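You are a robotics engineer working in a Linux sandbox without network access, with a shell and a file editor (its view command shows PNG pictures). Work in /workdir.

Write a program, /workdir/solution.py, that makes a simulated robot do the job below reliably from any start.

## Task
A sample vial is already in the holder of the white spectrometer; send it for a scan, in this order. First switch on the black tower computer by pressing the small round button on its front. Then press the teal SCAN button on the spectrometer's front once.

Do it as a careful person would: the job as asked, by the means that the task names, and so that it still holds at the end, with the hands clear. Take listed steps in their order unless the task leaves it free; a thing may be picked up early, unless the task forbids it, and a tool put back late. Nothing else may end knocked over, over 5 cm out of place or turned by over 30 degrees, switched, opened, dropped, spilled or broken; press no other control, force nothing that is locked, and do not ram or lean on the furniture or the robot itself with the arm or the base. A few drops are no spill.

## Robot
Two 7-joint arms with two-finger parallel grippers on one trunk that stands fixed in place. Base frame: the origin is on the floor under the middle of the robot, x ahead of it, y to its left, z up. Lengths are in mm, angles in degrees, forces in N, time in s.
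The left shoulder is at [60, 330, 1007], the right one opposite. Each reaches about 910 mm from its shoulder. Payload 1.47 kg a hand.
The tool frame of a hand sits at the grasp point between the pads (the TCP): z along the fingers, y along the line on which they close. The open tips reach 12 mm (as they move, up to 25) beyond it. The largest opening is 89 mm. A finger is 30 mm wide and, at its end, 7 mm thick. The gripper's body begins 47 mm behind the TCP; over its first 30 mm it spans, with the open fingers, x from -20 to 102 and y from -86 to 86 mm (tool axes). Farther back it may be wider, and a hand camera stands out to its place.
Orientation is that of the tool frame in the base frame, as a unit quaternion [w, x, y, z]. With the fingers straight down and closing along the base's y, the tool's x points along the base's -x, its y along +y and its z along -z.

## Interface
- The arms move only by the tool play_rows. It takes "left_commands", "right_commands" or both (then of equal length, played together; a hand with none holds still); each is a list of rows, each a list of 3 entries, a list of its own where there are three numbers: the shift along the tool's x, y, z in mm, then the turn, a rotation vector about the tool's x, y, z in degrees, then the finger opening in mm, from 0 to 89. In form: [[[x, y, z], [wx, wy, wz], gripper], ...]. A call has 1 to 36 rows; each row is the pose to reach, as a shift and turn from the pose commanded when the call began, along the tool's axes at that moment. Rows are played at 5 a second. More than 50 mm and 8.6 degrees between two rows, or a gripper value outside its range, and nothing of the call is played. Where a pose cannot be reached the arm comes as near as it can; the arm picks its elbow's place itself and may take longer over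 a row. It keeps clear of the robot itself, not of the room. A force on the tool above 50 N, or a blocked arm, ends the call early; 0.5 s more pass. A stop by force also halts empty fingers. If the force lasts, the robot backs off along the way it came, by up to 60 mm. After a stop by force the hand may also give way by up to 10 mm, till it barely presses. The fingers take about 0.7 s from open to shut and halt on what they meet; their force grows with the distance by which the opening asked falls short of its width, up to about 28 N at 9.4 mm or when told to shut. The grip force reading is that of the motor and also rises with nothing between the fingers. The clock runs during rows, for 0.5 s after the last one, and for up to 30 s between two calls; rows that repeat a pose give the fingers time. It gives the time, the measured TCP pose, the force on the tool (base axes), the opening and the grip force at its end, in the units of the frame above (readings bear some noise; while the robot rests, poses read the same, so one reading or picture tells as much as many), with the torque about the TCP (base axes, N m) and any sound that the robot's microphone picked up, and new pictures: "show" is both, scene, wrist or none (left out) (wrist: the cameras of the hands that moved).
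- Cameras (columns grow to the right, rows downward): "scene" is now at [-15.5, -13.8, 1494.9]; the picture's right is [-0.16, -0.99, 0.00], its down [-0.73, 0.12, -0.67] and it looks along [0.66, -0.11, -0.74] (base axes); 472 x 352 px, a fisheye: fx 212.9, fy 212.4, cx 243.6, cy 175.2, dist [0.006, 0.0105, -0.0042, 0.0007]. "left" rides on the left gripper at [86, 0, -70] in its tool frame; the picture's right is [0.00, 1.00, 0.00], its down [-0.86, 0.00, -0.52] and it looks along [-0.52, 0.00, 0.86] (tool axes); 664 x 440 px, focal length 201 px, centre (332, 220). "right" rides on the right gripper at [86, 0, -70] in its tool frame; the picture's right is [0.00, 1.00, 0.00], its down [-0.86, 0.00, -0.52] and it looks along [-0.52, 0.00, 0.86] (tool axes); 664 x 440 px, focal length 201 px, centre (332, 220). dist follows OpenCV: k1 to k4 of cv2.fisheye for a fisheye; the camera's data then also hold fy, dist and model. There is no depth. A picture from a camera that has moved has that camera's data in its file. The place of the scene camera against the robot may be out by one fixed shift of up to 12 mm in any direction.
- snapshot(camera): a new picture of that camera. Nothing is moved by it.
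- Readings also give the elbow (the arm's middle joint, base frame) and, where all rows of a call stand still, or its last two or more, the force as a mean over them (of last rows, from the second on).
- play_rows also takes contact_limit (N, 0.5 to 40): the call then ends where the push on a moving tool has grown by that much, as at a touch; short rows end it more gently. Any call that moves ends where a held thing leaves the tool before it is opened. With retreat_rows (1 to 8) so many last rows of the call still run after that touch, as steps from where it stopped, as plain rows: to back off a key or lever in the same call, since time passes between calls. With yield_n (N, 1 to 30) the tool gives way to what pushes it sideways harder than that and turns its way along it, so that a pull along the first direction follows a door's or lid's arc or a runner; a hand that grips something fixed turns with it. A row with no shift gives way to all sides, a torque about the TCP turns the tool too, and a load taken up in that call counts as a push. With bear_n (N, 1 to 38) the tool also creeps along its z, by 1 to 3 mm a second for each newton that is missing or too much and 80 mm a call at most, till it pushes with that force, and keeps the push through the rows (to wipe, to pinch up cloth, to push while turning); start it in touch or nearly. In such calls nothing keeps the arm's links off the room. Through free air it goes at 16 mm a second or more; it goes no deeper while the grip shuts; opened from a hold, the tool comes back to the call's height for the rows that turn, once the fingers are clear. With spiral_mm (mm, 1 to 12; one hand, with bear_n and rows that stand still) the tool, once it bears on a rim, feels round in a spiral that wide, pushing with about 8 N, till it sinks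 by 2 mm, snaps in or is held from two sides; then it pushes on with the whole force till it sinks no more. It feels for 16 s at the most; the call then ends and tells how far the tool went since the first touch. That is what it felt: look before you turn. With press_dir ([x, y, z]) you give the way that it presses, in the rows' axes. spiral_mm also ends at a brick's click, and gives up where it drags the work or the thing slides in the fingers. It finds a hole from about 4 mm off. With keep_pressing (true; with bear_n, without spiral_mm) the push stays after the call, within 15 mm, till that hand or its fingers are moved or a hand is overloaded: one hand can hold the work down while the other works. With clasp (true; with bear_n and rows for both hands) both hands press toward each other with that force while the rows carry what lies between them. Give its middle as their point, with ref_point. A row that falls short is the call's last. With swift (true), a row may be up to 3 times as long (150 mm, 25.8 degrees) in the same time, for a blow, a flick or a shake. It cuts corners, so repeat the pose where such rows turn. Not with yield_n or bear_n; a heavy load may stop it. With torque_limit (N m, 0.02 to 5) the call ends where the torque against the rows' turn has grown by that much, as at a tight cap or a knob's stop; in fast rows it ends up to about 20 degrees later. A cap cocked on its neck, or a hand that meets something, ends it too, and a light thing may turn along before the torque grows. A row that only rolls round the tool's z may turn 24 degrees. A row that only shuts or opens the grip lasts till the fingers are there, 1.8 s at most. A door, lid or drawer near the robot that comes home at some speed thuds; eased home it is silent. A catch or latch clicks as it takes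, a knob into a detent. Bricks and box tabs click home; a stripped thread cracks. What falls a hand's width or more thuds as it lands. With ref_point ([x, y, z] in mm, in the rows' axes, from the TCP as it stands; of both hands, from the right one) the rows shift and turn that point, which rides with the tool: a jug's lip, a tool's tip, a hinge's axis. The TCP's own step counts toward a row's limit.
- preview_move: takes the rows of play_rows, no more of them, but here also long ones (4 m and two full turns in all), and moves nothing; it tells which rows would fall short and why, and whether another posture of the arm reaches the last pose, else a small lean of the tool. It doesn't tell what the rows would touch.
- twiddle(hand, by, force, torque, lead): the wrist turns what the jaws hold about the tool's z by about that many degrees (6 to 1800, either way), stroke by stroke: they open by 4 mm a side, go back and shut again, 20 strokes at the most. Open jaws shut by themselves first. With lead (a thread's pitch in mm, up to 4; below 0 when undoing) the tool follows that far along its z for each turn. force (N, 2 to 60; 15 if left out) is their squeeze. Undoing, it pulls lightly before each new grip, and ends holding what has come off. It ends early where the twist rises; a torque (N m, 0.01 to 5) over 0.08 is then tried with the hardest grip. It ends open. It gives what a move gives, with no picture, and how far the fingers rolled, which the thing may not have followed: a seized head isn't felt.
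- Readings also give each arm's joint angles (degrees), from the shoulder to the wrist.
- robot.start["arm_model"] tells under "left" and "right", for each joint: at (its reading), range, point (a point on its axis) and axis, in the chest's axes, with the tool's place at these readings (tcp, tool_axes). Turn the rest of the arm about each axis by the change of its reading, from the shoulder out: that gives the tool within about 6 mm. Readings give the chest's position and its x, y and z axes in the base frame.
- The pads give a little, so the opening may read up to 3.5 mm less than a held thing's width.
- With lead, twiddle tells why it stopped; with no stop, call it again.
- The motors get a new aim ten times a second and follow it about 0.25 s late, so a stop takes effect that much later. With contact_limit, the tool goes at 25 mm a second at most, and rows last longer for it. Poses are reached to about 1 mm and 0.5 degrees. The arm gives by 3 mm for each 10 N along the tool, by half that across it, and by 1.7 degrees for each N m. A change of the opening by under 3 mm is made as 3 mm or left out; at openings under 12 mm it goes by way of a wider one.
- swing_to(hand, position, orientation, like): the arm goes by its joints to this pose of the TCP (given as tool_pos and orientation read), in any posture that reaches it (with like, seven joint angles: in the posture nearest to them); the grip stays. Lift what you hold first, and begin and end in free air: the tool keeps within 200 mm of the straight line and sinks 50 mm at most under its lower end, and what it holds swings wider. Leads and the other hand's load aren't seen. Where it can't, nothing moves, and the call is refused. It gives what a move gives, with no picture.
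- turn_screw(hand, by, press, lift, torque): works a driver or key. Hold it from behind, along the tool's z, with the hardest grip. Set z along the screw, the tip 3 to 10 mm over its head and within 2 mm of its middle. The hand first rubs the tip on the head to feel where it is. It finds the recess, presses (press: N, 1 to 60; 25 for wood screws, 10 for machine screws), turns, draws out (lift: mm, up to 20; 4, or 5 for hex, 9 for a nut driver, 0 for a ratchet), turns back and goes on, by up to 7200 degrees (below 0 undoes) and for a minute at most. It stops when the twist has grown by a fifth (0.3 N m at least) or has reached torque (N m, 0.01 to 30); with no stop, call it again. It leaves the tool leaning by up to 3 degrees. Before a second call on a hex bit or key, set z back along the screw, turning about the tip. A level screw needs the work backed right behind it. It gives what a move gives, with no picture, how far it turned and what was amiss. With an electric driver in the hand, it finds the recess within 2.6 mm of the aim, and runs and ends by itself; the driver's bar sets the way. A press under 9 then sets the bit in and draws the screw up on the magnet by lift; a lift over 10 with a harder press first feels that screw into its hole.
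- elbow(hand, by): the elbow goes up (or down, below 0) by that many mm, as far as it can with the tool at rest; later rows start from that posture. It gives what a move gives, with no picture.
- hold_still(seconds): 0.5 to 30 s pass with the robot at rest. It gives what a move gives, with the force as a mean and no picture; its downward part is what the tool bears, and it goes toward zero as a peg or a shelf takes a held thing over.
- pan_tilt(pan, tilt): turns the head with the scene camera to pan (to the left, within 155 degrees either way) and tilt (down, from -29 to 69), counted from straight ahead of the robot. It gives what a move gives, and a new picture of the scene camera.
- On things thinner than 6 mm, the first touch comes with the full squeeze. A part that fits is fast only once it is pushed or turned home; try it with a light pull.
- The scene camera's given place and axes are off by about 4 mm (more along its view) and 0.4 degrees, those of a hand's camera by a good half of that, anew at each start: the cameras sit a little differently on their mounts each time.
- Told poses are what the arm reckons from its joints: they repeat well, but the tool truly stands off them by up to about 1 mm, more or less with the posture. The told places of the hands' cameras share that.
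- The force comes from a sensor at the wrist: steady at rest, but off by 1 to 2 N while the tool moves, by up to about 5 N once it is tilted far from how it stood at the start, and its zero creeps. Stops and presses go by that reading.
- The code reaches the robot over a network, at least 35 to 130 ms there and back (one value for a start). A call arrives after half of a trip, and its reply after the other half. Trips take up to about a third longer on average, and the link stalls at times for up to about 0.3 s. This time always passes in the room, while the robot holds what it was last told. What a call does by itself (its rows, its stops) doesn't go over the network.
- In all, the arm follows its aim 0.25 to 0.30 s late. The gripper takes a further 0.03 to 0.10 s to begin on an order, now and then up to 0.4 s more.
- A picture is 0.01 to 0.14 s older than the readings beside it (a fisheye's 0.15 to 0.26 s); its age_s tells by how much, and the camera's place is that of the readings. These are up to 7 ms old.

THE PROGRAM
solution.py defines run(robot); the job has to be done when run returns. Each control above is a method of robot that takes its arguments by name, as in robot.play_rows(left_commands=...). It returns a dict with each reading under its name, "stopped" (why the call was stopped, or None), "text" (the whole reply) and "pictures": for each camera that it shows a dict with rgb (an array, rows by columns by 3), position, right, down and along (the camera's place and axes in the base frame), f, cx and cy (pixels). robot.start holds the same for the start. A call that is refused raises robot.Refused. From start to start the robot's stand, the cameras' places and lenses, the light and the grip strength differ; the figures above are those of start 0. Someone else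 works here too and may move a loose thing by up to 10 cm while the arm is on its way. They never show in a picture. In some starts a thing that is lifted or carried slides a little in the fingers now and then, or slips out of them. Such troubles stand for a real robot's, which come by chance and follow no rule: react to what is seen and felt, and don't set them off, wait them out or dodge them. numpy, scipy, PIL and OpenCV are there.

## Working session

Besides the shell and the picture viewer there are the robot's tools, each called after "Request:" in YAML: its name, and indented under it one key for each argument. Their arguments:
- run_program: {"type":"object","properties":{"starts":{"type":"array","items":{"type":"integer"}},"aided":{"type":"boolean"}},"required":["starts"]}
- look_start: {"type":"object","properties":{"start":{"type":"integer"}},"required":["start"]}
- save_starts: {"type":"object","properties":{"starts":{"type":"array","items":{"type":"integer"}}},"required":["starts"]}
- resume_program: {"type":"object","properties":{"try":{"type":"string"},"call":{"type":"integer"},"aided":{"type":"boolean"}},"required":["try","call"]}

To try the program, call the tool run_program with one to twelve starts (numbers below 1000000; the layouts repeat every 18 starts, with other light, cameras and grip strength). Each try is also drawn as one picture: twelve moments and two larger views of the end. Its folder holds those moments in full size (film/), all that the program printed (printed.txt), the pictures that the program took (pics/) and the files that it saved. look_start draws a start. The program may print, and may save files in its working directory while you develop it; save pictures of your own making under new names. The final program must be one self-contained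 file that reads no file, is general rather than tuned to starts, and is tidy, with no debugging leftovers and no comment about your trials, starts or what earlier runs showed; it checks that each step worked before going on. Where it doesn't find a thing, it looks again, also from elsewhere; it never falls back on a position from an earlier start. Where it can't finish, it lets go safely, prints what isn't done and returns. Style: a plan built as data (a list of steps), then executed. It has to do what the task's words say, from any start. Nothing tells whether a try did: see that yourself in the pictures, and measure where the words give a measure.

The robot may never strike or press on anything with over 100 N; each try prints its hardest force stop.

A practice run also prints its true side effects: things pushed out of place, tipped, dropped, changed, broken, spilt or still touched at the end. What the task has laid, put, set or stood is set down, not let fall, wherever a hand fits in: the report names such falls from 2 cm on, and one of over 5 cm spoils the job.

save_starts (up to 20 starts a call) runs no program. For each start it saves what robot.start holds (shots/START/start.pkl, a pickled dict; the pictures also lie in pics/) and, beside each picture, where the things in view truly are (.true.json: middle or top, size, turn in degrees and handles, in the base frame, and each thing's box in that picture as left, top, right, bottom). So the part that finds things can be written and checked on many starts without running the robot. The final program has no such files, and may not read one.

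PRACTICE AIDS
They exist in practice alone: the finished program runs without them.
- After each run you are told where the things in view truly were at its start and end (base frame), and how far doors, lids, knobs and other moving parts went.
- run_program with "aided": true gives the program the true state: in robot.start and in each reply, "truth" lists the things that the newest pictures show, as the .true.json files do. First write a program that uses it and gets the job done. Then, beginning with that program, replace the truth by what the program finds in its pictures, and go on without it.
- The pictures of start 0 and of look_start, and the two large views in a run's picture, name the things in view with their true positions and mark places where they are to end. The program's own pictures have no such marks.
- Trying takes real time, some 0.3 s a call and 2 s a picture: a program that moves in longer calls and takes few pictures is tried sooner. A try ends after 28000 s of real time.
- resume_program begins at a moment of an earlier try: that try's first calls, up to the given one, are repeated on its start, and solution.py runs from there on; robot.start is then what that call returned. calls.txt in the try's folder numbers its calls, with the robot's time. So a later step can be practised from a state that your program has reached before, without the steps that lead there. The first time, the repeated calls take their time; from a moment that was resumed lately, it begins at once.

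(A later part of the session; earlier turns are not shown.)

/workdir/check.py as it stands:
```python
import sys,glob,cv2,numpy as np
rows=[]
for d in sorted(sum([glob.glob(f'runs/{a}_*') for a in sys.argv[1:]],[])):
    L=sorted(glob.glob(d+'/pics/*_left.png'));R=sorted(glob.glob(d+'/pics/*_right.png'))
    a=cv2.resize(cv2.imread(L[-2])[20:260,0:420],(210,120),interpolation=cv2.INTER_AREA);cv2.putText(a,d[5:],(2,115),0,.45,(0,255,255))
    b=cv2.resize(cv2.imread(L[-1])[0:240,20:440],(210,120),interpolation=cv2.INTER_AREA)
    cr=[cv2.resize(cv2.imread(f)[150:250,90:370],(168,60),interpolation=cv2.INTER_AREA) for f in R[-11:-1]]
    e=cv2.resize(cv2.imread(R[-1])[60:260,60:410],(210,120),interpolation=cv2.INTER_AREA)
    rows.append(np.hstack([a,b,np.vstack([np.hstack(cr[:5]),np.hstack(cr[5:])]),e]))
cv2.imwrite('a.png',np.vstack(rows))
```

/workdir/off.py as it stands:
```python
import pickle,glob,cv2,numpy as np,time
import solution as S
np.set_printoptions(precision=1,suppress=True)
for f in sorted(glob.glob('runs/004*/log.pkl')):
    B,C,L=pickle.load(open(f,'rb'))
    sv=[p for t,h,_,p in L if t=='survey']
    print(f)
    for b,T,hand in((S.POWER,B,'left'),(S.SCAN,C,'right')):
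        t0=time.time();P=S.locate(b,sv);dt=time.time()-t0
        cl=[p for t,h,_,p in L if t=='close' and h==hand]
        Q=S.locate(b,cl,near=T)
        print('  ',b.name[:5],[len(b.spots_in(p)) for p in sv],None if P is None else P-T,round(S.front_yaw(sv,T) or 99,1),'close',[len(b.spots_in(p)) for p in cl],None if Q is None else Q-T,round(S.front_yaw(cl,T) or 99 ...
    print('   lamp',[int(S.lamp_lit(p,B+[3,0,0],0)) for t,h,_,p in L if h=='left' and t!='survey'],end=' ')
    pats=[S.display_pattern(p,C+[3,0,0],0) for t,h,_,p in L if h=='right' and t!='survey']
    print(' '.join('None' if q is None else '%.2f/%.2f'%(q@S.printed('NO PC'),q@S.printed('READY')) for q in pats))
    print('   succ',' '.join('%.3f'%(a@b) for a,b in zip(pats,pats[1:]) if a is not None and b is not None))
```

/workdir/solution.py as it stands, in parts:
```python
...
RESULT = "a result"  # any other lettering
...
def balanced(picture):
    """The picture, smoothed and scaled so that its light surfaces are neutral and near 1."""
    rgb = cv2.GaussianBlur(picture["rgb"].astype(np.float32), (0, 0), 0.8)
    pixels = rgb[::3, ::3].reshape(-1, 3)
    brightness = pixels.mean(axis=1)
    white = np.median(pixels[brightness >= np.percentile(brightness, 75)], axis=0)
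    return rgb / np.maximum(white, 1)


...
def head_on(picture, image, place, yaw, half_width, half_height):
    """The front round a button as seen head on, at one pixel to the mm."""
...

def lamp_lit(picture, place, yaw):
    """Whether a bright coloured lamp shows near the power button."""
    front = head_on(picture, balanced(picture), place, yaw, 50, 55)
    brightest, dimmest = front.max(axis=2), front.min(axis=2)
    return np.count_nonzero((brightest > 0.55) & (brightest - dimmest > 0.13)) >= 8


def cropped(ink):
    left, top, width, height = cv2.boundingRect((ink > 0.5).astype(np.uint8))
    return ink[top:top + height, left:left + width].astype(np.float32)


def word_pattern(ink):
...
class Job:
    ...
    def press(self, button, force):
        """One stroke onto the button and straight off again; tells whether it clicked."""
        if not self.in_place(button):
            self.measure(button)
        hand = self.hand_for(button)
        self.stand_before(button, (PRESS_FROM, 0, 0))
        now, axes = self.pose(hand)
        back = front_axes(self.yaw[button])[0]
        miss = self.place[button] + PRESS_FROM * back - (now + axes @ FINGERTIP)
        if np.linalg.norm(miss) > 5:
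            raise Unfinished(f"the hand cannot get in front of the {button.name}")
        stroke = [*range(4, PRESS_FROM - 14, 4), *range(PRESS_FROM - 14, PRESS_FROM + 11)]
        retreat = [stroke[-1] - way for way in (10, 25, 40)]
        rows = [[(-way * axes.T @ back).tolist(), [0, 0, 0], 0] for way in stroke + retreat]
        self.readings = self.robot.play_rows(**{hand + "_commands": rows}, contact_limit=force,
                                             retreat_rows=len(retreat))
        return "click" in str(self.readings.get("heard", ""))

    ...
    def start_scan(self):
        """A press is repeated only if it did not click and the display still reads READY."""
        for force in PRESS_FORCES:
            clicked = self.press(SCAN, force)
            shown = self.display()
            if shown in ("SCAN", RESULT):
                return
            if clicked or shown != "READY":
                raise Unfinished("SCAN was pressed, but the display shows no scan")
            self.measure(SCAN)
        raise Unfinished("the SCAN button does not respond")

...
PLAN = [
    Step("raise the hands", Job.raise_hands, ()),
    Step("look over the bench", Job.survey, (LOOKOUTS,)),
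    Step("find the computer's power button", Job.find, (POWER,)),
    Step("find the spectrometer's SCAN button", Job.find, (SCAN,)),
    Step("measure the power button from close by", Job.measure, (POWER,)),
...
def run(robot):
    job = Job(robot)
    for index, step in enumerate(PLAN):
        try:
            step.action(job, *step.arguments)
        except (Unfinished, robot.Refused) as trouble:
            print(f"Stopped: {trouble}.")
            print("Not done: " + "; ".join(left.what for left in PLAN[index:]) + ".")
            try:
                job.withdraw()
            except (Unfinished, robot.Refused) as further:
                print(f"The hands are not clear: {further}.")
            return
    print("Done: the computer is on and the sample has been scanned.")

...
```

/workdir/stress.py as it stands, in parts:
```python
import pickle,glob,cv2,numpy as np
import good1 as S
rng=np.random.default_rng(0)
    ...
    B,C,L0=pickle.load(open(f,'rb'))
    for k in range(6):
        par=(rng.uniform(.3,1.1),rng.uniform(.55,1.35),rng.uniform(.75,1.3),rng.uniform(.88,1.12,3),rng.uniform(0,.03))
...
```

```bash
cd /workdir; cp good1.py solution.py; python3 - <<'E'
s=open('solution.py').read()
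def rep(a,b):
    global s
    assert s.count(a)==1,a
    s=s.replace(a,b)
def between(a,b,new):
    global s
    i=s.index(a);j=s.index(b,i);s=s[:i]+new+s[j:]
rep('''    pixels = rgb[::3, ::3].reshape(-1, 3)
''','''    pixels = rgb[::3, ::3].reshape(-1, 3)
    pixels = pixels[pixels.max(axis=1) < 245]  # clipped pixels have lost their colour
''')
between('def lamp_lit','def cropped','''def lamp_lit(picture, place, yaw):
    """Whether a bright dot shows on the black front, near the power button but apart from it."""
    front = head_on(picture, balanced(picture).max(axis=2), place, yaw, 50, 50)
    bright = (front > max(0.5, 2 * np.median(front))).astype(np.uint8)
    cv2.circle(bright, (50, 50), 20, 0, cv2.FILLED)
    _, _, patches, _ = cv2.connectedComponentsWithStats(bright)
    return any(area >= 10 and max(width, height) < 25 and min(left, top) > 0
               and max(left + width, top + height) < len(bright)
               for left, top, width, height, area in patches[1:])


''')
rep('PRESS_FROM + 11)','PRESS_FROM + 14)')
rep('''            if shown in ("SCAN", RESULT):''','''            if shown == "SCAN" or (clicked and shown == RESULT):''')
rep('left.what for left in PLAN','rest.what for rest in PLAN')
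open('solution.py','w').write(s)
E
sed -i 's/import good1 as S/import solution as S/; s/range(6)/range(14)/' stress.py; python3 stress.py; python3 off.py | grep -E "power|SCAN" | head -20
```

```text
start7 [0.84 0.8  0.75 1.11 1.02 0.97 0.  ] [['NO PC', 'NO PC', 'NO PC', 'NO PC', 'READY', 'READY', 'READY', 'SCAN', 'SCAN', 'a result', 'a result', 'a result']]
1 of 140
   power [1, 0, 1, 1, 1, 1] [4.5 0.6 1. ] 0.2 close [2, 1, 3] [2.1 1.1 1.3] 0.1 0.11
   SCAN  [1, 2, 1, 2, 1, 1] [ 6.6 -1.2  2.3] -0.0 close [1, 2, 1] [ 4.9 -0.5  1.1] -0.0 0.11Traceback (most recent call last):
  File "/workdir/off.py", line 14, in <module>
    pats=[S.display_pattern(p,C+[3,0,0],0) for t,h,_,p in L if h=='right' and t!='survey']
          ^^^^^^^^^^^^^^^^^
AttributeError: module 'solution' has no attribute 'display_pattern'
```

```bash
cd /workdir; cp solution.py good2.py; sed -n '1,60p;255,460p' solution.py; awk 'length>110' solution.py
```

```text
"""Switch the tower computer on, then start one scan on the spectrometer.

Both buttons are triangulated with the hand cameras, first from afar and then from close by, and
are pressed with the shut fingertips. The click, the computer's lamp and the spectrometer's
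display tell whether each step took. Lengths are in mm, angles in degrees, in the base frame.
"""
from collections import namedtuple
from itertools import combinations

import cv2
import numpy as np
from scipy.spatial.transform import Rotation

UP = np.array([0.0, 0.0, 1.0])
SIDES = {"left": 1, "right": -1}
SHOULDER = np.array([60.0, 330.0, 1007.0])
REACH = 950
FINGERTIP = np.array([15.0, 0.0, 24.0])  # leading edge of the shut fingers, in tool axes

# Poses near the trunk from which the left hand overlooks the bench, as (place, pitch, yaw).
# The right hand mirrors them.
LOOKOUTS = [
    ((420, 400, 1230), 30, 0),
    ((420, 340, 1300), 30, 0),
    ((430, 280, 1210), 30, 0),
]
SPARE_LOOKOUTS = [
    ((430, 260, 1300), 25, -15),
    ((400, 480, 1300), 25, 15),
    ((420, 520, 1220), 20, 25),
    ((440, 400, 1190), 20, 0),
]
ELBOW_UP_POSTURE = [0, -45, 0, 140, 0, 10, 0]

# Places of the fingertip as (back, left, up) from a button.
CLOSE_VIEWS = [(80, 35, 25), (80, -35, 25), (70, 0, 10)]
READING_VIEWS = [(70, 0, 10), (85, 30, 20), (85, -20, 35)]
PRESS_PITCH = 15
PRESS_FROM = 32
PRESS_FORCES = (7, 9, 12)  # N, for the first attempt and for repeats after a miss

BUTTON_WIDTH = (13, 42)
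BOOT_TIMEOUT = 90
SCAN_TIMEOUT = 40
DISPLAY_WORDS = ("NO PC", "READY", "SCAN")
RESULT = "a result"  # any other lettering
WORD_SHAPE = (100, 20)

Spot = namedtuple("Spot", "pixel width inside around")
Button = namedtuple("Button", "name spots_in")
Step = namedtuple("Step", "what action arguments")


class Unfinished(Exception):
    """A step that cannot be completed."""


# Geometry

def front_axes(yaw):
    word = cv2.GaussianBlur(word, (0, 0), 1.5).ravel()
    word = word - word.mean()
    return word / max(np.linalg.norm(word), 1e-6)


def likeness(ink, word):
    """How well the lettering begins with this word, 1 at best."""
    model = np.zeros((120, 80 * len(word)), np.uint8)
    cv2.putText(model, word, (20, 90), cv2.FONT_HERSHEY_SIMPLEX, 2.5, 1, 11)
    pattern = word_pattern(cropped(model))
    height, width = ink.shape
    return max(pattern @ word_pattern(ink[:, :end]) for end in range(min(3 * height, width), width + 1))


def display_ink(picture, place, yaw):
    """The lettering (0 to 1) in the dark window beside the SCAN button, or None if none is seen."""
    grey = head_on(picture, picture["rgb"].astype(np.float32).mean(axis=2), place, yaw, 220, 60)
    housing = np.median(grey[40:81, 190:251])
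    dark = (grey < 0.5 * housing).astype(np.uint8)
    contours, _ = cv2.findContours(dark, cv2.RETR_EXTERNAL, cv2.CHAIN_APPROX_SIMPLE)
    for contour in sorted(contours, key=cv2.contourArea, reverse=True):
        _, _, width, height = cv2.boundingRect(contour)
        if height < 15 or width < 2 * height or cv2.contourArea(contour) < 0.75 * width * height:
            continue
        window = np.zeros_like(dark)
        cv2.drawContours(window, [cv2.convexHull(contour)], -1, 1, cv2.FILLED)
        window = cv2.erode(window, np.ones((7, 7), np.uint8)) > 0
        black, white = np.percentile(grey[window], [10, 98])
        if white > black + 0.5 * housing:
            return cropped(window * np.clip((grey - black) / (white - black), 0, 1))
    return None


def first_word(ink):
    score, word = max((likeness(ink, word), word) for word in DISPLAY_WORDS)
    return word if score > 0.58 else RESULT


# The job

class Job:
    """The robot's latest readings, what has been found, and the steps of the plan."""

    def __init__(self, robot):
        self.robot = robot
        self.readings = robot.start
        self.overviews = []
        self.place = {}
        self.yaw = {}
        self.hands_at_work = {}

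    # Moving and looking

    def pose(self, hand):
        w, x, y, z = self.readings[hand + "_orientation"]
        return np.array(self.readings[hand + "_tool_pos"]), Rotation.from_quat([x, y, z, w]).as_matrix()

    def move(self, goals):
        """Take each hand straight to its (place, axes), fingers shut; gives their pictures."""
        moves, count = {}, 3
        for hand, (place, axes) in goals.items():
            now, now_axes = self.pose(hand)
            shift = now_axes.T @ (place - now)
            turn = Rotation.from_matrix(now_axes.T @ axes).as_rotvec(degrees=True)
            moves[hand] = shift, turn
            count = max(count, int(np.linalg.norm(shift) / 24) + 1, int(np.linalg.norm(turn) / 4) + 1)
        eased = (1 - np.cos(np.linspace(0, np.pi, min(count, 34) + 1)[1:])) / 2
        commands = {hand + "_commands": [[(shift * part).tolist(), (turn * part).tolist(), 0]
                                         for part in [*eased, 1, 1]]
                    for hand, (shift, turn) in moves.items()}
        self.readings = self.robot.play_rows(**commands, show="wrist")
        if self.readings["stopped"]:
            raise Unfinished(f"a move was stopped: {self.readings['stopped']}")
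        return [self.readings["pictures"].get(hand) or self.snapshot(hand) for hand in goals]

    def snapshot(self, hand):
        return self.robot.snapshot(camera=hand)["pictures"][hand]

    def wait(self, seconds):
        self.readings = self.robot.hold_still(seconds=seconds)

    def hand_for(self, button):
        return self.hands_at_work.setdefault(button, "left" if self.place[button][1] > 0 else "right")

    def stand_before(self, button, offset):
        """Hold the fingertip (back, left, up) from the button; gives the hand's picture."""
        axes = pointing(PRESS_PITCH, self.yaw[button])
        place = self.place[button] + np.array(offset) @ front_axes(self.yaw[button]) - axes @ FINGERTIP
        return self.move({self.hand_for(button): (place, axes)})[0]

    def look_closely(self, button):
        """Measure the button and its front from close by; tells whether that succeeded."""
        for further in (0, 0, 30):
            pictures = [self.stand_before(button, np.add(view, (further, 0, further)))
                        for view in CLOSE_VIEWS]
            place = locate(button, pictures, near=self.place[button])
            if place is None:
                continue
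            change = np.linalg.norm(place - self.place[button])
            yaw = front_yaw(pictures, place)
            self.place[button] = place
            self.yaw[button] = self.yaw[button] if yaw is None else yaw
            if change < 20:
                return True
        return False

    def in_place(self, button):
        """Whether the button still shows where it was measured."""
        picture = self.stand_before(button, CLOSE_VIEWS[-1])
        return spot_at(picture, button.spots_in(picture), self.place[button], 4) is not None

    def press(self, button, force):
        """One stroke onto the button and straight off again; tells whether it clicked."""
        if not self.in_place(button):
            self.measure(button)
        hand = self.hand_for(button)
        self.stand_before(button, (PRESS_FROM, 0, 0))
        now, axes = self.pose(hand)
        back = front_axes(self.yaw[button])[0]
        miss = self.place[button] + PRESS_FROM * back - (now + axes @ FINGERTIP)
        if np.linalg.norm(miss) > 5:
            raise Unfinished(f"the hand cannot get in front of the {button.name}")
        stroke = [*range(4, PRESS_FROM - 14, 4), *range(PRESS_FROM - 14, PRESS_FROM + 14)]
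        retreat = [stroke[-1] - way for way in (10, 25, 40)]
        rows = [[(-way * axes.T @ back).tolist(), [0, 0, 0], 0] for way in stroke + retreat]
        self.readings = self.robot.play_rows(**{hand + "_commands": rows}, contact_limit=force,
                                             retreat_rows=len(retreat))
        return "click" in str(self.readings.get("heard", ""))

    def computer_on(self):
        return lamp_lit(self.stand_before(POWER, READING_VIEWS[0]), self.place[POWER], self.yaw[POWER])

    def display(self):
        """What the spectrometer's display begins with, or None if no view shows it."""
        for view in READING_VIEWS:
            ink = display_ink(self.stand_before(SCAN, view), self.place[SCAN], self.yaw[SCAN])
            if ink is not None:
                return first_word(ink)
        return None

    # Steps

    def raise_hands(self):
        for hand in SIDES:
            for lookout in LOOKOUTS:
                place, axes = lookout_pose(hand, lookout)
                x, y, z, w = Rotation.from_matrix(axes).as_quat().tolist()
                try:
                    self.readings = self.robot.swing_to(hand=hand, position=place.tolist(),
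                                                        orientation=[w, x, y, z], like=ELBOW_UP_POSTURE)
                except self.robot.Refused:
                    continue
                if np.linalg.norm(self.pose(hand)[0] - place) < 15:
                    break
            else:
                raise Unfinished(f"the {hand} hand reaches no lookout")

    def survey(self, lookouts):
        for lookout in lookouts:
            self.overviews += self.move({hand: lookout_pose(hand, lookout) for hand in SIDES})

    def find(self, button):
        spare = list(SPARE_LOOKOUTS)
        while (place := locate(button, self.overviews)) is None:
            if not spare:
                raise Unfinished(f"the {button.name} is not seen from any lookout")
            self.survey([spare.pop(0)])
        self.place[button] = place
        self.yaw[button] = front_yaw(self.overviews, place) or 0.0

    def measure(self, button):
        if self.look_closely(button):
            return
        self.withdraw()
        self.overviews = []
        self.survey(LOOKOUTS + SPARE_LOOKOUTS)
        self.find(button)
        if not self.look_closely(button):
            raise Unfinished(f"the {button.name} is not confirmed from close by")

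    def switch_on(self):
        """The button toggles, so only a press that neither clicked nor lit the lamp is repeated."""
        if self.computer_on():
            return
        for force in PRESS_FORCES:
            clicked = self.press(POWER, force)
            if self.computer_on() or clicked:
                return
            self.measure(POWER)
        raise Unfinished("the power button does not respond")

    def await_display(self, text, timeout):
        deadline = self.readings["time_s"] + timeout
        while (shown := self.display()) != text:
            if self.readings["time_s"] > deadline:
                raise Unfinished(f"the display shows {shown or 'nothing legible'} instead of {text}")
            self.wait(1.5)

    def start_scan(self):
        """A press is repeated only if it did not click and the display still reads READY."""
        for force in PRESS_FORCES:
            clicked = self.press(SCAN, force)
            shown = self.display()
            if shown == "SCAN" or (clicked and shown == RESULT):
                return
            if clicked or shown != "READY":
```

Request:
run_program:
  starts: [101,2024,3333,40417,55555,61234,70007,812345,90210,123456,250001,999983]

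```text
start 101: the program ran to its end; ended at 67 s after 28 calls; force stops 0; side effects: none; picture: runs/007_start101/film.png
truly, at the start (base frame, mm): raman spectrometer scan button middle [651.0, -225.0, 970.0], slid to -0.0 (shut 0.0, open 3.0)
truly, at the end (base frame, mm): computer power button middle [711.0, 230.0, 1070.0], slid to -0.0 (shut 0.0, open 3.0); raman spectrometer scan button middle [651.0, -225.0, 970.0], slid to -0.0 (shut 0.0, open 3.0); vial cap middle [670.0, -349.0, 955.0], turned -90.0 degrees; sample vial middle [670.0, -350.0, 929.0], turned -90.0 degrees; beaker middle [700.0, -580.0, 948.0], turned -90.0 degrees; vial cap middle [770.0, -373.0, 955.0], turned -90.0 degrees; computer mouse middle [740.0, 450.0, 919.0], turned -80.0 degrees
truly, parts that move: raman spectrometer scan button slides from 0 (shut) to 3 (open) mm: -0 at the start, -0 to -0 on the way, -0 at the end; computer power button slides from 0 (shut) to 3 (open) mm: -0 at the start, -0 to -0 on the way, -0 at the end; raman spectrometer lid turns from 0 (shut) to 62 (open) degrees: -0 at the start, -0 to -0 on the way, -0 at the end
Done: the computer is on and the sample has been scanned.

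start 2024: the program ran to its end; ended at 68 s after 28 calls; force stops 0; side effects: none; picture: runs/007_start2024/film.png
truly, at the start (base frame, mm): computer power button middle [711.0, 230.0, 1070.0], slid to -0.0 (shut 0.0, open 3.0); raman spectrometer scan button middle [651.0, -225.0, 970.0], slid to -0.0 (shut 0.0, open 3.0)
truly, at the end (base frame, mm): computer power button middle [711.0, 230.0, 1070.0], slid to -0.0 (shut 0.0, open 3.0); raman spectrometer scan button middle [651.0, -225.0, 970.0], slid to -0.0 (shut 0.0, open 3.0); vial cap middle [670.0, -349.0, 955.0], turned -90.0 degrees; sample vial middle [670.0, -350.0, 929.0], turned -90.0 degrees; beaker middle [700.0, -580.0, 948.0], turned -90.0 degrees; vial cap middle [770.0, -373.0, 955.0], turned -90.0 degrees; computer mouse middle [740.0, 450.0, 919.0], turned -80.0 degrees
truly, parts that move: computer power button slides from 0 (shut) to 3 (open) mm: -0 at the start, -0 to -0 on the way, -0 at the end; raman spectrometer scan button slides from 0 (shut) to 3 (open) mm: -0 at the start, -0 to -0 on the way, -0 at the end; raman spectrometer lid turns from 0 (shut) to 62 (open) degrees: -0 at the start, -0 to -0 on the way, -0 at the end
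Done: the computer is on and the sample has been scanned.

start 3333: the program ran to its end; ended at 71 s after 28 calls; force stops 0; side effects: none; picture: runs/007_start3333/film.png
truly, at the start (base frame, mm): computer power button middle [661.0, 230.0, 1070.0], slid to -0.0 (shut 0.0, open 3.0); raman spectrometer scan button middle [601.0, -225.0, 970.0], slid to -0.0 (shut 0.0, open 3.0); sample vial middle [620.0, -350.0, 929.0], turned -90.0 degrees
truly, at the end (base frame, mm): computer power button middle [661.0, 230.0, 1070.0], slid to -0.0 (shut 0.0, open 3.0); raman spectrometer scan button middle [601.0, -225.0, 970.0], slid to -0.0 (shut 0.0, open 3.0); vial cap middle [620.0, -349.0, 955.0], turned -90.0 degrees; sample vial middle [620.0, -350.0, 929.0], turned -90.0 degrees; vial cap middle [720.0, -373.0, 955.0], turned -90.0 degrees; beaker middle [650.0, -580.0, 948.0], turned -90.0 degrees; computer mouse middle [690.0, 450.0, 919.0], turned -80.0 degrees; sample vial middle [720.0, -374.0, 929.0], turned -90.0 degrees
truly, parts that move: computer power button slides from 0 (shut) to 3 (open) mm: -0 at the start, -0 to -0 on the way, -0 at the end; raman spectrometer scan button slides from 0 (shut) to 3 (open) mm: -0 at the start, -0 to -0 on the way, -0 at the end; raman spectrometer lid turns from 0 (shut) to 62 (open) degrees: -0 at the start, -0 to -0 on the way, -0 at the end
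Done: the computer is on and the sample has been scanned.

start 40417: the program ran to its end; ended at 70 s after 28 calls; force stops 0; side effects: none; picture: runs/007_start40417/film.png
truly, at the start (base frame, mm): computer power button middle [761.0, 280.0, 1070.0], slid to -0.0 (shut 0.0, open 3.0); raman spectrometer scan button middle [701.0, -175.0, 970.0], slid to -0.0 (shut 0.0, open 3.0)
truly, at the end (base frame, mm): computer power button middle [761.0, 280.0, 1070.0], slid to -0.0 (shut 0.0, open 3.0); raman spectrometer scan button middle [701.0, -175.0, 970.0], slid to -0.0 (shut 0.0, open 3.0); vial cap middle [720.0, -299.0, 955.0], turned -90.0 degrees; sample vial middle [720.0, -300.0, 929.0], turned -90.0 degrees
truly, parts that move: computer power button slides from 0 (shut) to 3 (open) mm: -0 at the start, -0 to -0 on the way, -0 at the end; raman spectrometer scan button slides from 0 (shut) to 3 (open) mm: -0 at the start, -0 to -0 on the way, -0 at the end; raman spectrometer lid turns from 0 (shut) to 62 (open) degrees: -0 at the start, -0 to -0 on the way, -0 at the end
Done: the computer is on and the sample has been scanned.

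start 55555: the program ran to its end; ended at 71 s after 28 calls; force stops 0; side effects: none; picture: runs/007_start55555/film.png
truly, at the start (base frame, mm): computer power button middle [761.0, 280.0, 1070.0], slid to -0.0 (shut 0.0, open 3.0); raman spectrometer scan button middle [701.0, -175.0, 970.0], slid to -0.0 (shut 0.0, open 3.0)
truly, at the end (base frame, mm): computer power button middle [761.0, 280.0, 1070.0], slid to -0.0 (shut 0.0, open 3.0); raman spectrometer scan button middle [701.0, -175.0, 970.0], slid to -0.0 (shut 0.0, open 3.0); vial cap middle [720.0, -299.0, 955.0], turned -90.0 degrees; sample vial middle [720.0, -300.0, 929.0], turned -90.0 degrees
truly, parts that move: computer power button slides from 0 (shut) to 3 (open) mm: -0 at the start, -0 to -0 on the way, -0 at the end; raman spectrometer scan button slides from 0 (shut) to 3 (open) mm: -0 at the start, -0 to -0 on the way, -0 at the end; raman spectrometer lid turns from 0 (shut) to 62 (open) degrees: -0 at the start, -0 to -0 on the way, -0 at the end
Done: the computer is on and the sample has been scanned.

start 61234: the program ran to its end; ended at 70 s after 28 calls; force stops 0; side effects: none; picture: runs/007_start61234/film.png
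truly, at the start (base frame, mm): computer power button middle [711.0, 230.0, 1070.0], slid to -0.0 (shut 0.0, open 3.0); raman spectrometer scan button middle [651.0, -225.0, 970.0], slid to -0.0 (shut 0.0, open 3.0)
truly, at the end (base frame, mm): computer power button middle [711.0, 230.0, 1070.0], slid to -0.0 (shut 0.0, open 3.0); raman spectrometer scan button middle [651.0, -225.0, 970.0], slid to -0.0 (shut 0.0, open 3.0); vial cap middle [670.0, -349.0, 955.0], turned -90.0 degrees; sample vial middle [670.0, -350.0, 929.0], turned -90.0 degrees; beaker middle [700.0, -580.0, 948.0], turned -90.0 degrees; vial cap middle [770.0, -373.0, 955.0], turned -90.0 degrees; computer mouse middle [740.0, 450.0, 919.0], turned -80.0 degrees
truly, parts that move: computer power button slides from 0 (shut) to 3 (open) mm: -0 at the start, -0 to -0 on the way, -0 at the end; raman spectrometer scan button slides from 0 (shut) to 3 (open) mm: -0 at the start, -0 to -0 on the way, -0 at the end; raman spectrometer lid turns from 0 (shut) to 62 (open) degrees: -0 at the start, -0 to -0 on the way, -0 at the end
Done: the computer is on and the sample has been scanned.

start 70007: the program ran to its end; ended at 70 s after 28 calls; force stops 0; side effects: none; picture: runs/007_start70007/film.png
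truly, at the start (base frame, mm): computer power button middle [711.0, 230.0, 1070.0], slid to -0.0 (shut 0.0, open 3.0); raman spectrometer scan button middle [651.0, -225.0, 970.0], slid to -0.0 (shut 0.0, open 3.0)
truly, at the end (base frame, mm): computer power button middle [711.0, 230.0, 1070.0], slid to -0.0 (shut 0.0, open 3.0); raman spectrometer scan button middle [651.0, -225.0, 970.0], slid to -0.0 (shut 0.0, open 3.0); vial cap middle [670.0, -349.0, 955.0], turned -90.0 degrees; sample vial middle [670.0, -350.0, 929.0], turned -90.0 degrees; beaker middle [700.0, -580.0, 948.0], turned -90.0 degrees; vial cap middle [770.0, -373.0, 955.0], turned -90.0 degrees; computer mouse middle [740.0, 450.0, 919.0], turned -80.0 degrees
truly, parts that move: computer power button slides from 0 (shut) to 3 (open) mm: -0 at the start, -0 to -0 on the way, -0 at the end; raman spectrometer scan button slides from 0 (shut) to 3 (open) mm: -0 at the start, -0 to -0 on the way, -0 at the end; raman spectrometer lid turns from 0 (shut) to 62 (open) degrees: -0 at the start, -0 to -0 on the way, -0 at the end
Done: the computer is on and the sample has been scanned.

start 812345: the program ran to its end; ended at 67 s after 28 calls; force stops 0; side effects: none; picture: runs/007_start812345/film.png
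truly, at the start (base frame, mm): computer power button middle [711.0, 230.0, 1070.0], slid to -0.0 (shut 0.0, open 3.0); raman spectrometer scan button middle [651.0, -225.0, 970.0], slid to -0.0 (shut 0.0, open 3.0)
truly, at the end (base frame, mm): computer power button middle [711.0, 230.0, 1070.0], slid to -0.0 (shut 0.0, open 3.0); raman spectrometer scan button middle [651.0, -225.0, 970.0], slid to -0.0 (shut 0.0, open 3.0); vial cap middle [670.0, -349.0, 955.0], turned -90.0 degrees; sample vial middle [670.0, -350.0, 929.0], turned -90.0 degrees; beaker middle [700.0, -580.0, 948.0], turned -90.0 degrees; vial cap middle [770.0, -373.0, 955.0], turned -90.0 degrees; computer mouse middle [740.0, 450.0, 919.0], turned -80.0 degrees
truly, parts that move: computer power button slides from 0 (shut) to 3 (open) mm: -0 at the start, -0 to -0 on the way, -0 at the end; raman spectrometer scan button slides from 0 (shut) to 3 (open) mm: -0 at the start, -0 to -0 on the way, -0 at the end; raman spectrometer lid turns from 0 (shut) to 62 (open) degrees: -0 at the start, -0 to -0 on the way, -0 at the end
Done: the computer is on and the sample has been scanned.

start 90210: the program ran to its end; ended at 73 s after 28 calls; force stops 0; side effects: none; picture: runs/007_start90210/film.png
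truly, at the start (base frame, mm): computer power button middle [761.0, 280.0, 1070.0], slid to -0.0 (shut 0.0, open 3.0); raman spectrometer scan button middle [701.0, -175.0, 970.0], slid to -0.0 (shut 0.0, open 3.0)
truly, at the end (base frame, mm): computer power button middle [761.0, 280.0, 1070.0], slid to -0.0 (shut 0.0, open 3.0); raman spectrometer scan button middle [701.0, -175.0, 970.0], slid to -0.0 (shut 0.0, open 3.0); vial cap middle [720.0, -299.0, 955.0], turned -90.0 degrees; sample vial middle [720.0, -300.0, 929.0], turned -90.0 degrees
truly, parts that move: computer power button slides from 0 (shut) to 3 (open) mm: -0 at the start, -0 to -0 on the way, -0 at the end; raman spectrometer scan button slides from 0 (shut) to 3 (open) mm: -0 at the start, -0 to -0 on the way, -0 at the end; raman spectrometer lid turns from 0 (shut) to 62 (open) degrees: -0 at the start, -0 to -0 on the way, -0 at the end
Done: the computer is on and the sample has been scanned.

start 123456: the program ran to its end; ended at 69 s after 28 calls; force stops 0; side effects: none; picture: runs/007_start123456/film.png
truly, at the start (base frame, mm): computer power button middle [761.0, 280.0, 1070.0], slid to -0.0 (shut 0.0, open 3.0); raman spectrometer scan button middle [701.0, -175.0, 970.0], slid to -0.0 (shut 0.0, open 3.0)
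truly, at the end (base frame, mm): computer power button middle [761.0, 280.0, 1070.0], slid to -0.0 (shut 0.0, open 3.0); raman spectrometer scan button middle [701.0, -175.0, 970.0], slid to -0.0 (shut 0.0, open 3.0); vial cap middle [720.0, -299.0, 955.0], turned -90.0 degrees; sample vial middle [720.0, -300.0, 929.0], turned -90.0 degrees
truly, parts that move: computer power button slides from 0 (shut) to 3 (open) mm: -0 at the start, -0 to -0 on the way, -0 at the end; raman spectrometer scan button slides from 0 (shut) to 3 (open) mm: -0 at the start, -0 to -0 on the way, -0 at the end; raman spectrometer lid turns from 0 (shut) to 62 (open) degrees: -0 at the start, -0 to -0 on the way, -0 at the end
Done: the computer is on and the sample has been scanned.

start 250001: the program ran to its end; ended at 70 s after 28 calls; force stops 0; side effects: none; picture: runs/007_start250001/film.png
truly, at the start (base frame, mm): computer power button middle [711.0, 230.0, 1070.0], slid to -0.0 (shut 0.0, open 3.0); raman spectrometer scan button middle [651.0, -225.0, 970.0], slid to -0.0 (shut 0.0, open 3.0)
truly, at the end (base frame, mm): computer power button middle [711.0, 230.0, 1070.0], slid to -0.0 (shut 0.0, open 3.0); raman spectrometer scan button middle [651.0, -225.0, 970.0], slid to -0.0 (shut 0.0, open 3.0); vial cap middle [670.0, -349.0, 955.0], turned -90.0 degrees; sample vial middle [670.0, -350.0, 929.0], turned -90.0 degrees; beaker middle [700.0, -580.0, 948.0], turned -90.0 degrees; vial cap middle [770.0, -373.0, 955.0], turned -90.0 degrees; computer mouse middle [740.0, 450.0, 919.0], turned -80.0 degrees
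truly, parts that move: computer power button slides from 0 (shut) to 3 (open) mm: -0 at the start, -0 to -0 on the way, -0 at the end; raman spectrometer scan button slides from 0 (shut) to 3 (open) mm: -0 at the start, -0 to -0 on the way, -0 at the end; raman spectrometer lid turns from 0 (shut) to 62 (open) degrees: -0 at the start, -0 to -0 on the way, -0 at the end
Done: the computer is on and the sample has been scanned.

start 999983: the program ran to its end; ended at 67 s after 28 calls; force stops 0; side effects: none; picture: runs/007_start999983/film.png
truly, at the start (base frame, mm): computer power button middle [711.0, 230.0, 1070.0], slid to -0.0 (shut 0.0, open 3.0); raman spectrometer scan button middle [651.0, -225.0, 970.0], slid to -0.0 (shut 0.0, open 3.0); vial cap middle [670.0, -349.0, 955.0], turned -90.0 degrees
truly, at the end (base frame, mm): computer power button middle [711.0, 230.0, 1070.0], slid to -0.0 (shut 0.0, open 3.0); raman spectrometer scan button middle [651.0, -225.0, 970.0], slid to -0.0 (shut 0.0, open 3.0); vial cap middle [670.0, -349.0, 955.0], turned -90.0 degrees; sample vial middle [670.0, -350.0, 929.0], turned -90.0 degrees; beaker middle [700.0, -580.0, 948.0], turned -90.0 degrees; vial cap middle [770.0, -373.0, 955.0], turned -90.0 degrees; computer mouse middle [740.0, 450.0, 919.0], turned -80.0 degrees
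truly, parts that move: computer power button slides from 0 (shut) to 3 (open) mm: -0 at the start, -0 to -0 on the way, -0 at the end; raman spectrometer scan button slides from 0 (shut) to 3 (open) mm: -0 at the start, -0 to -0 on the way, -0 at the end; raman spectrometer lid turns from 0 (shut) to 62 (open) degrees: -0 at the start, -0 to -0 on the way, -0 at the end
Done: the computer is on and the sample has been scanned.
```

```bash
cd /workdir; python3 check.py 007
```

```text
(no output)
```

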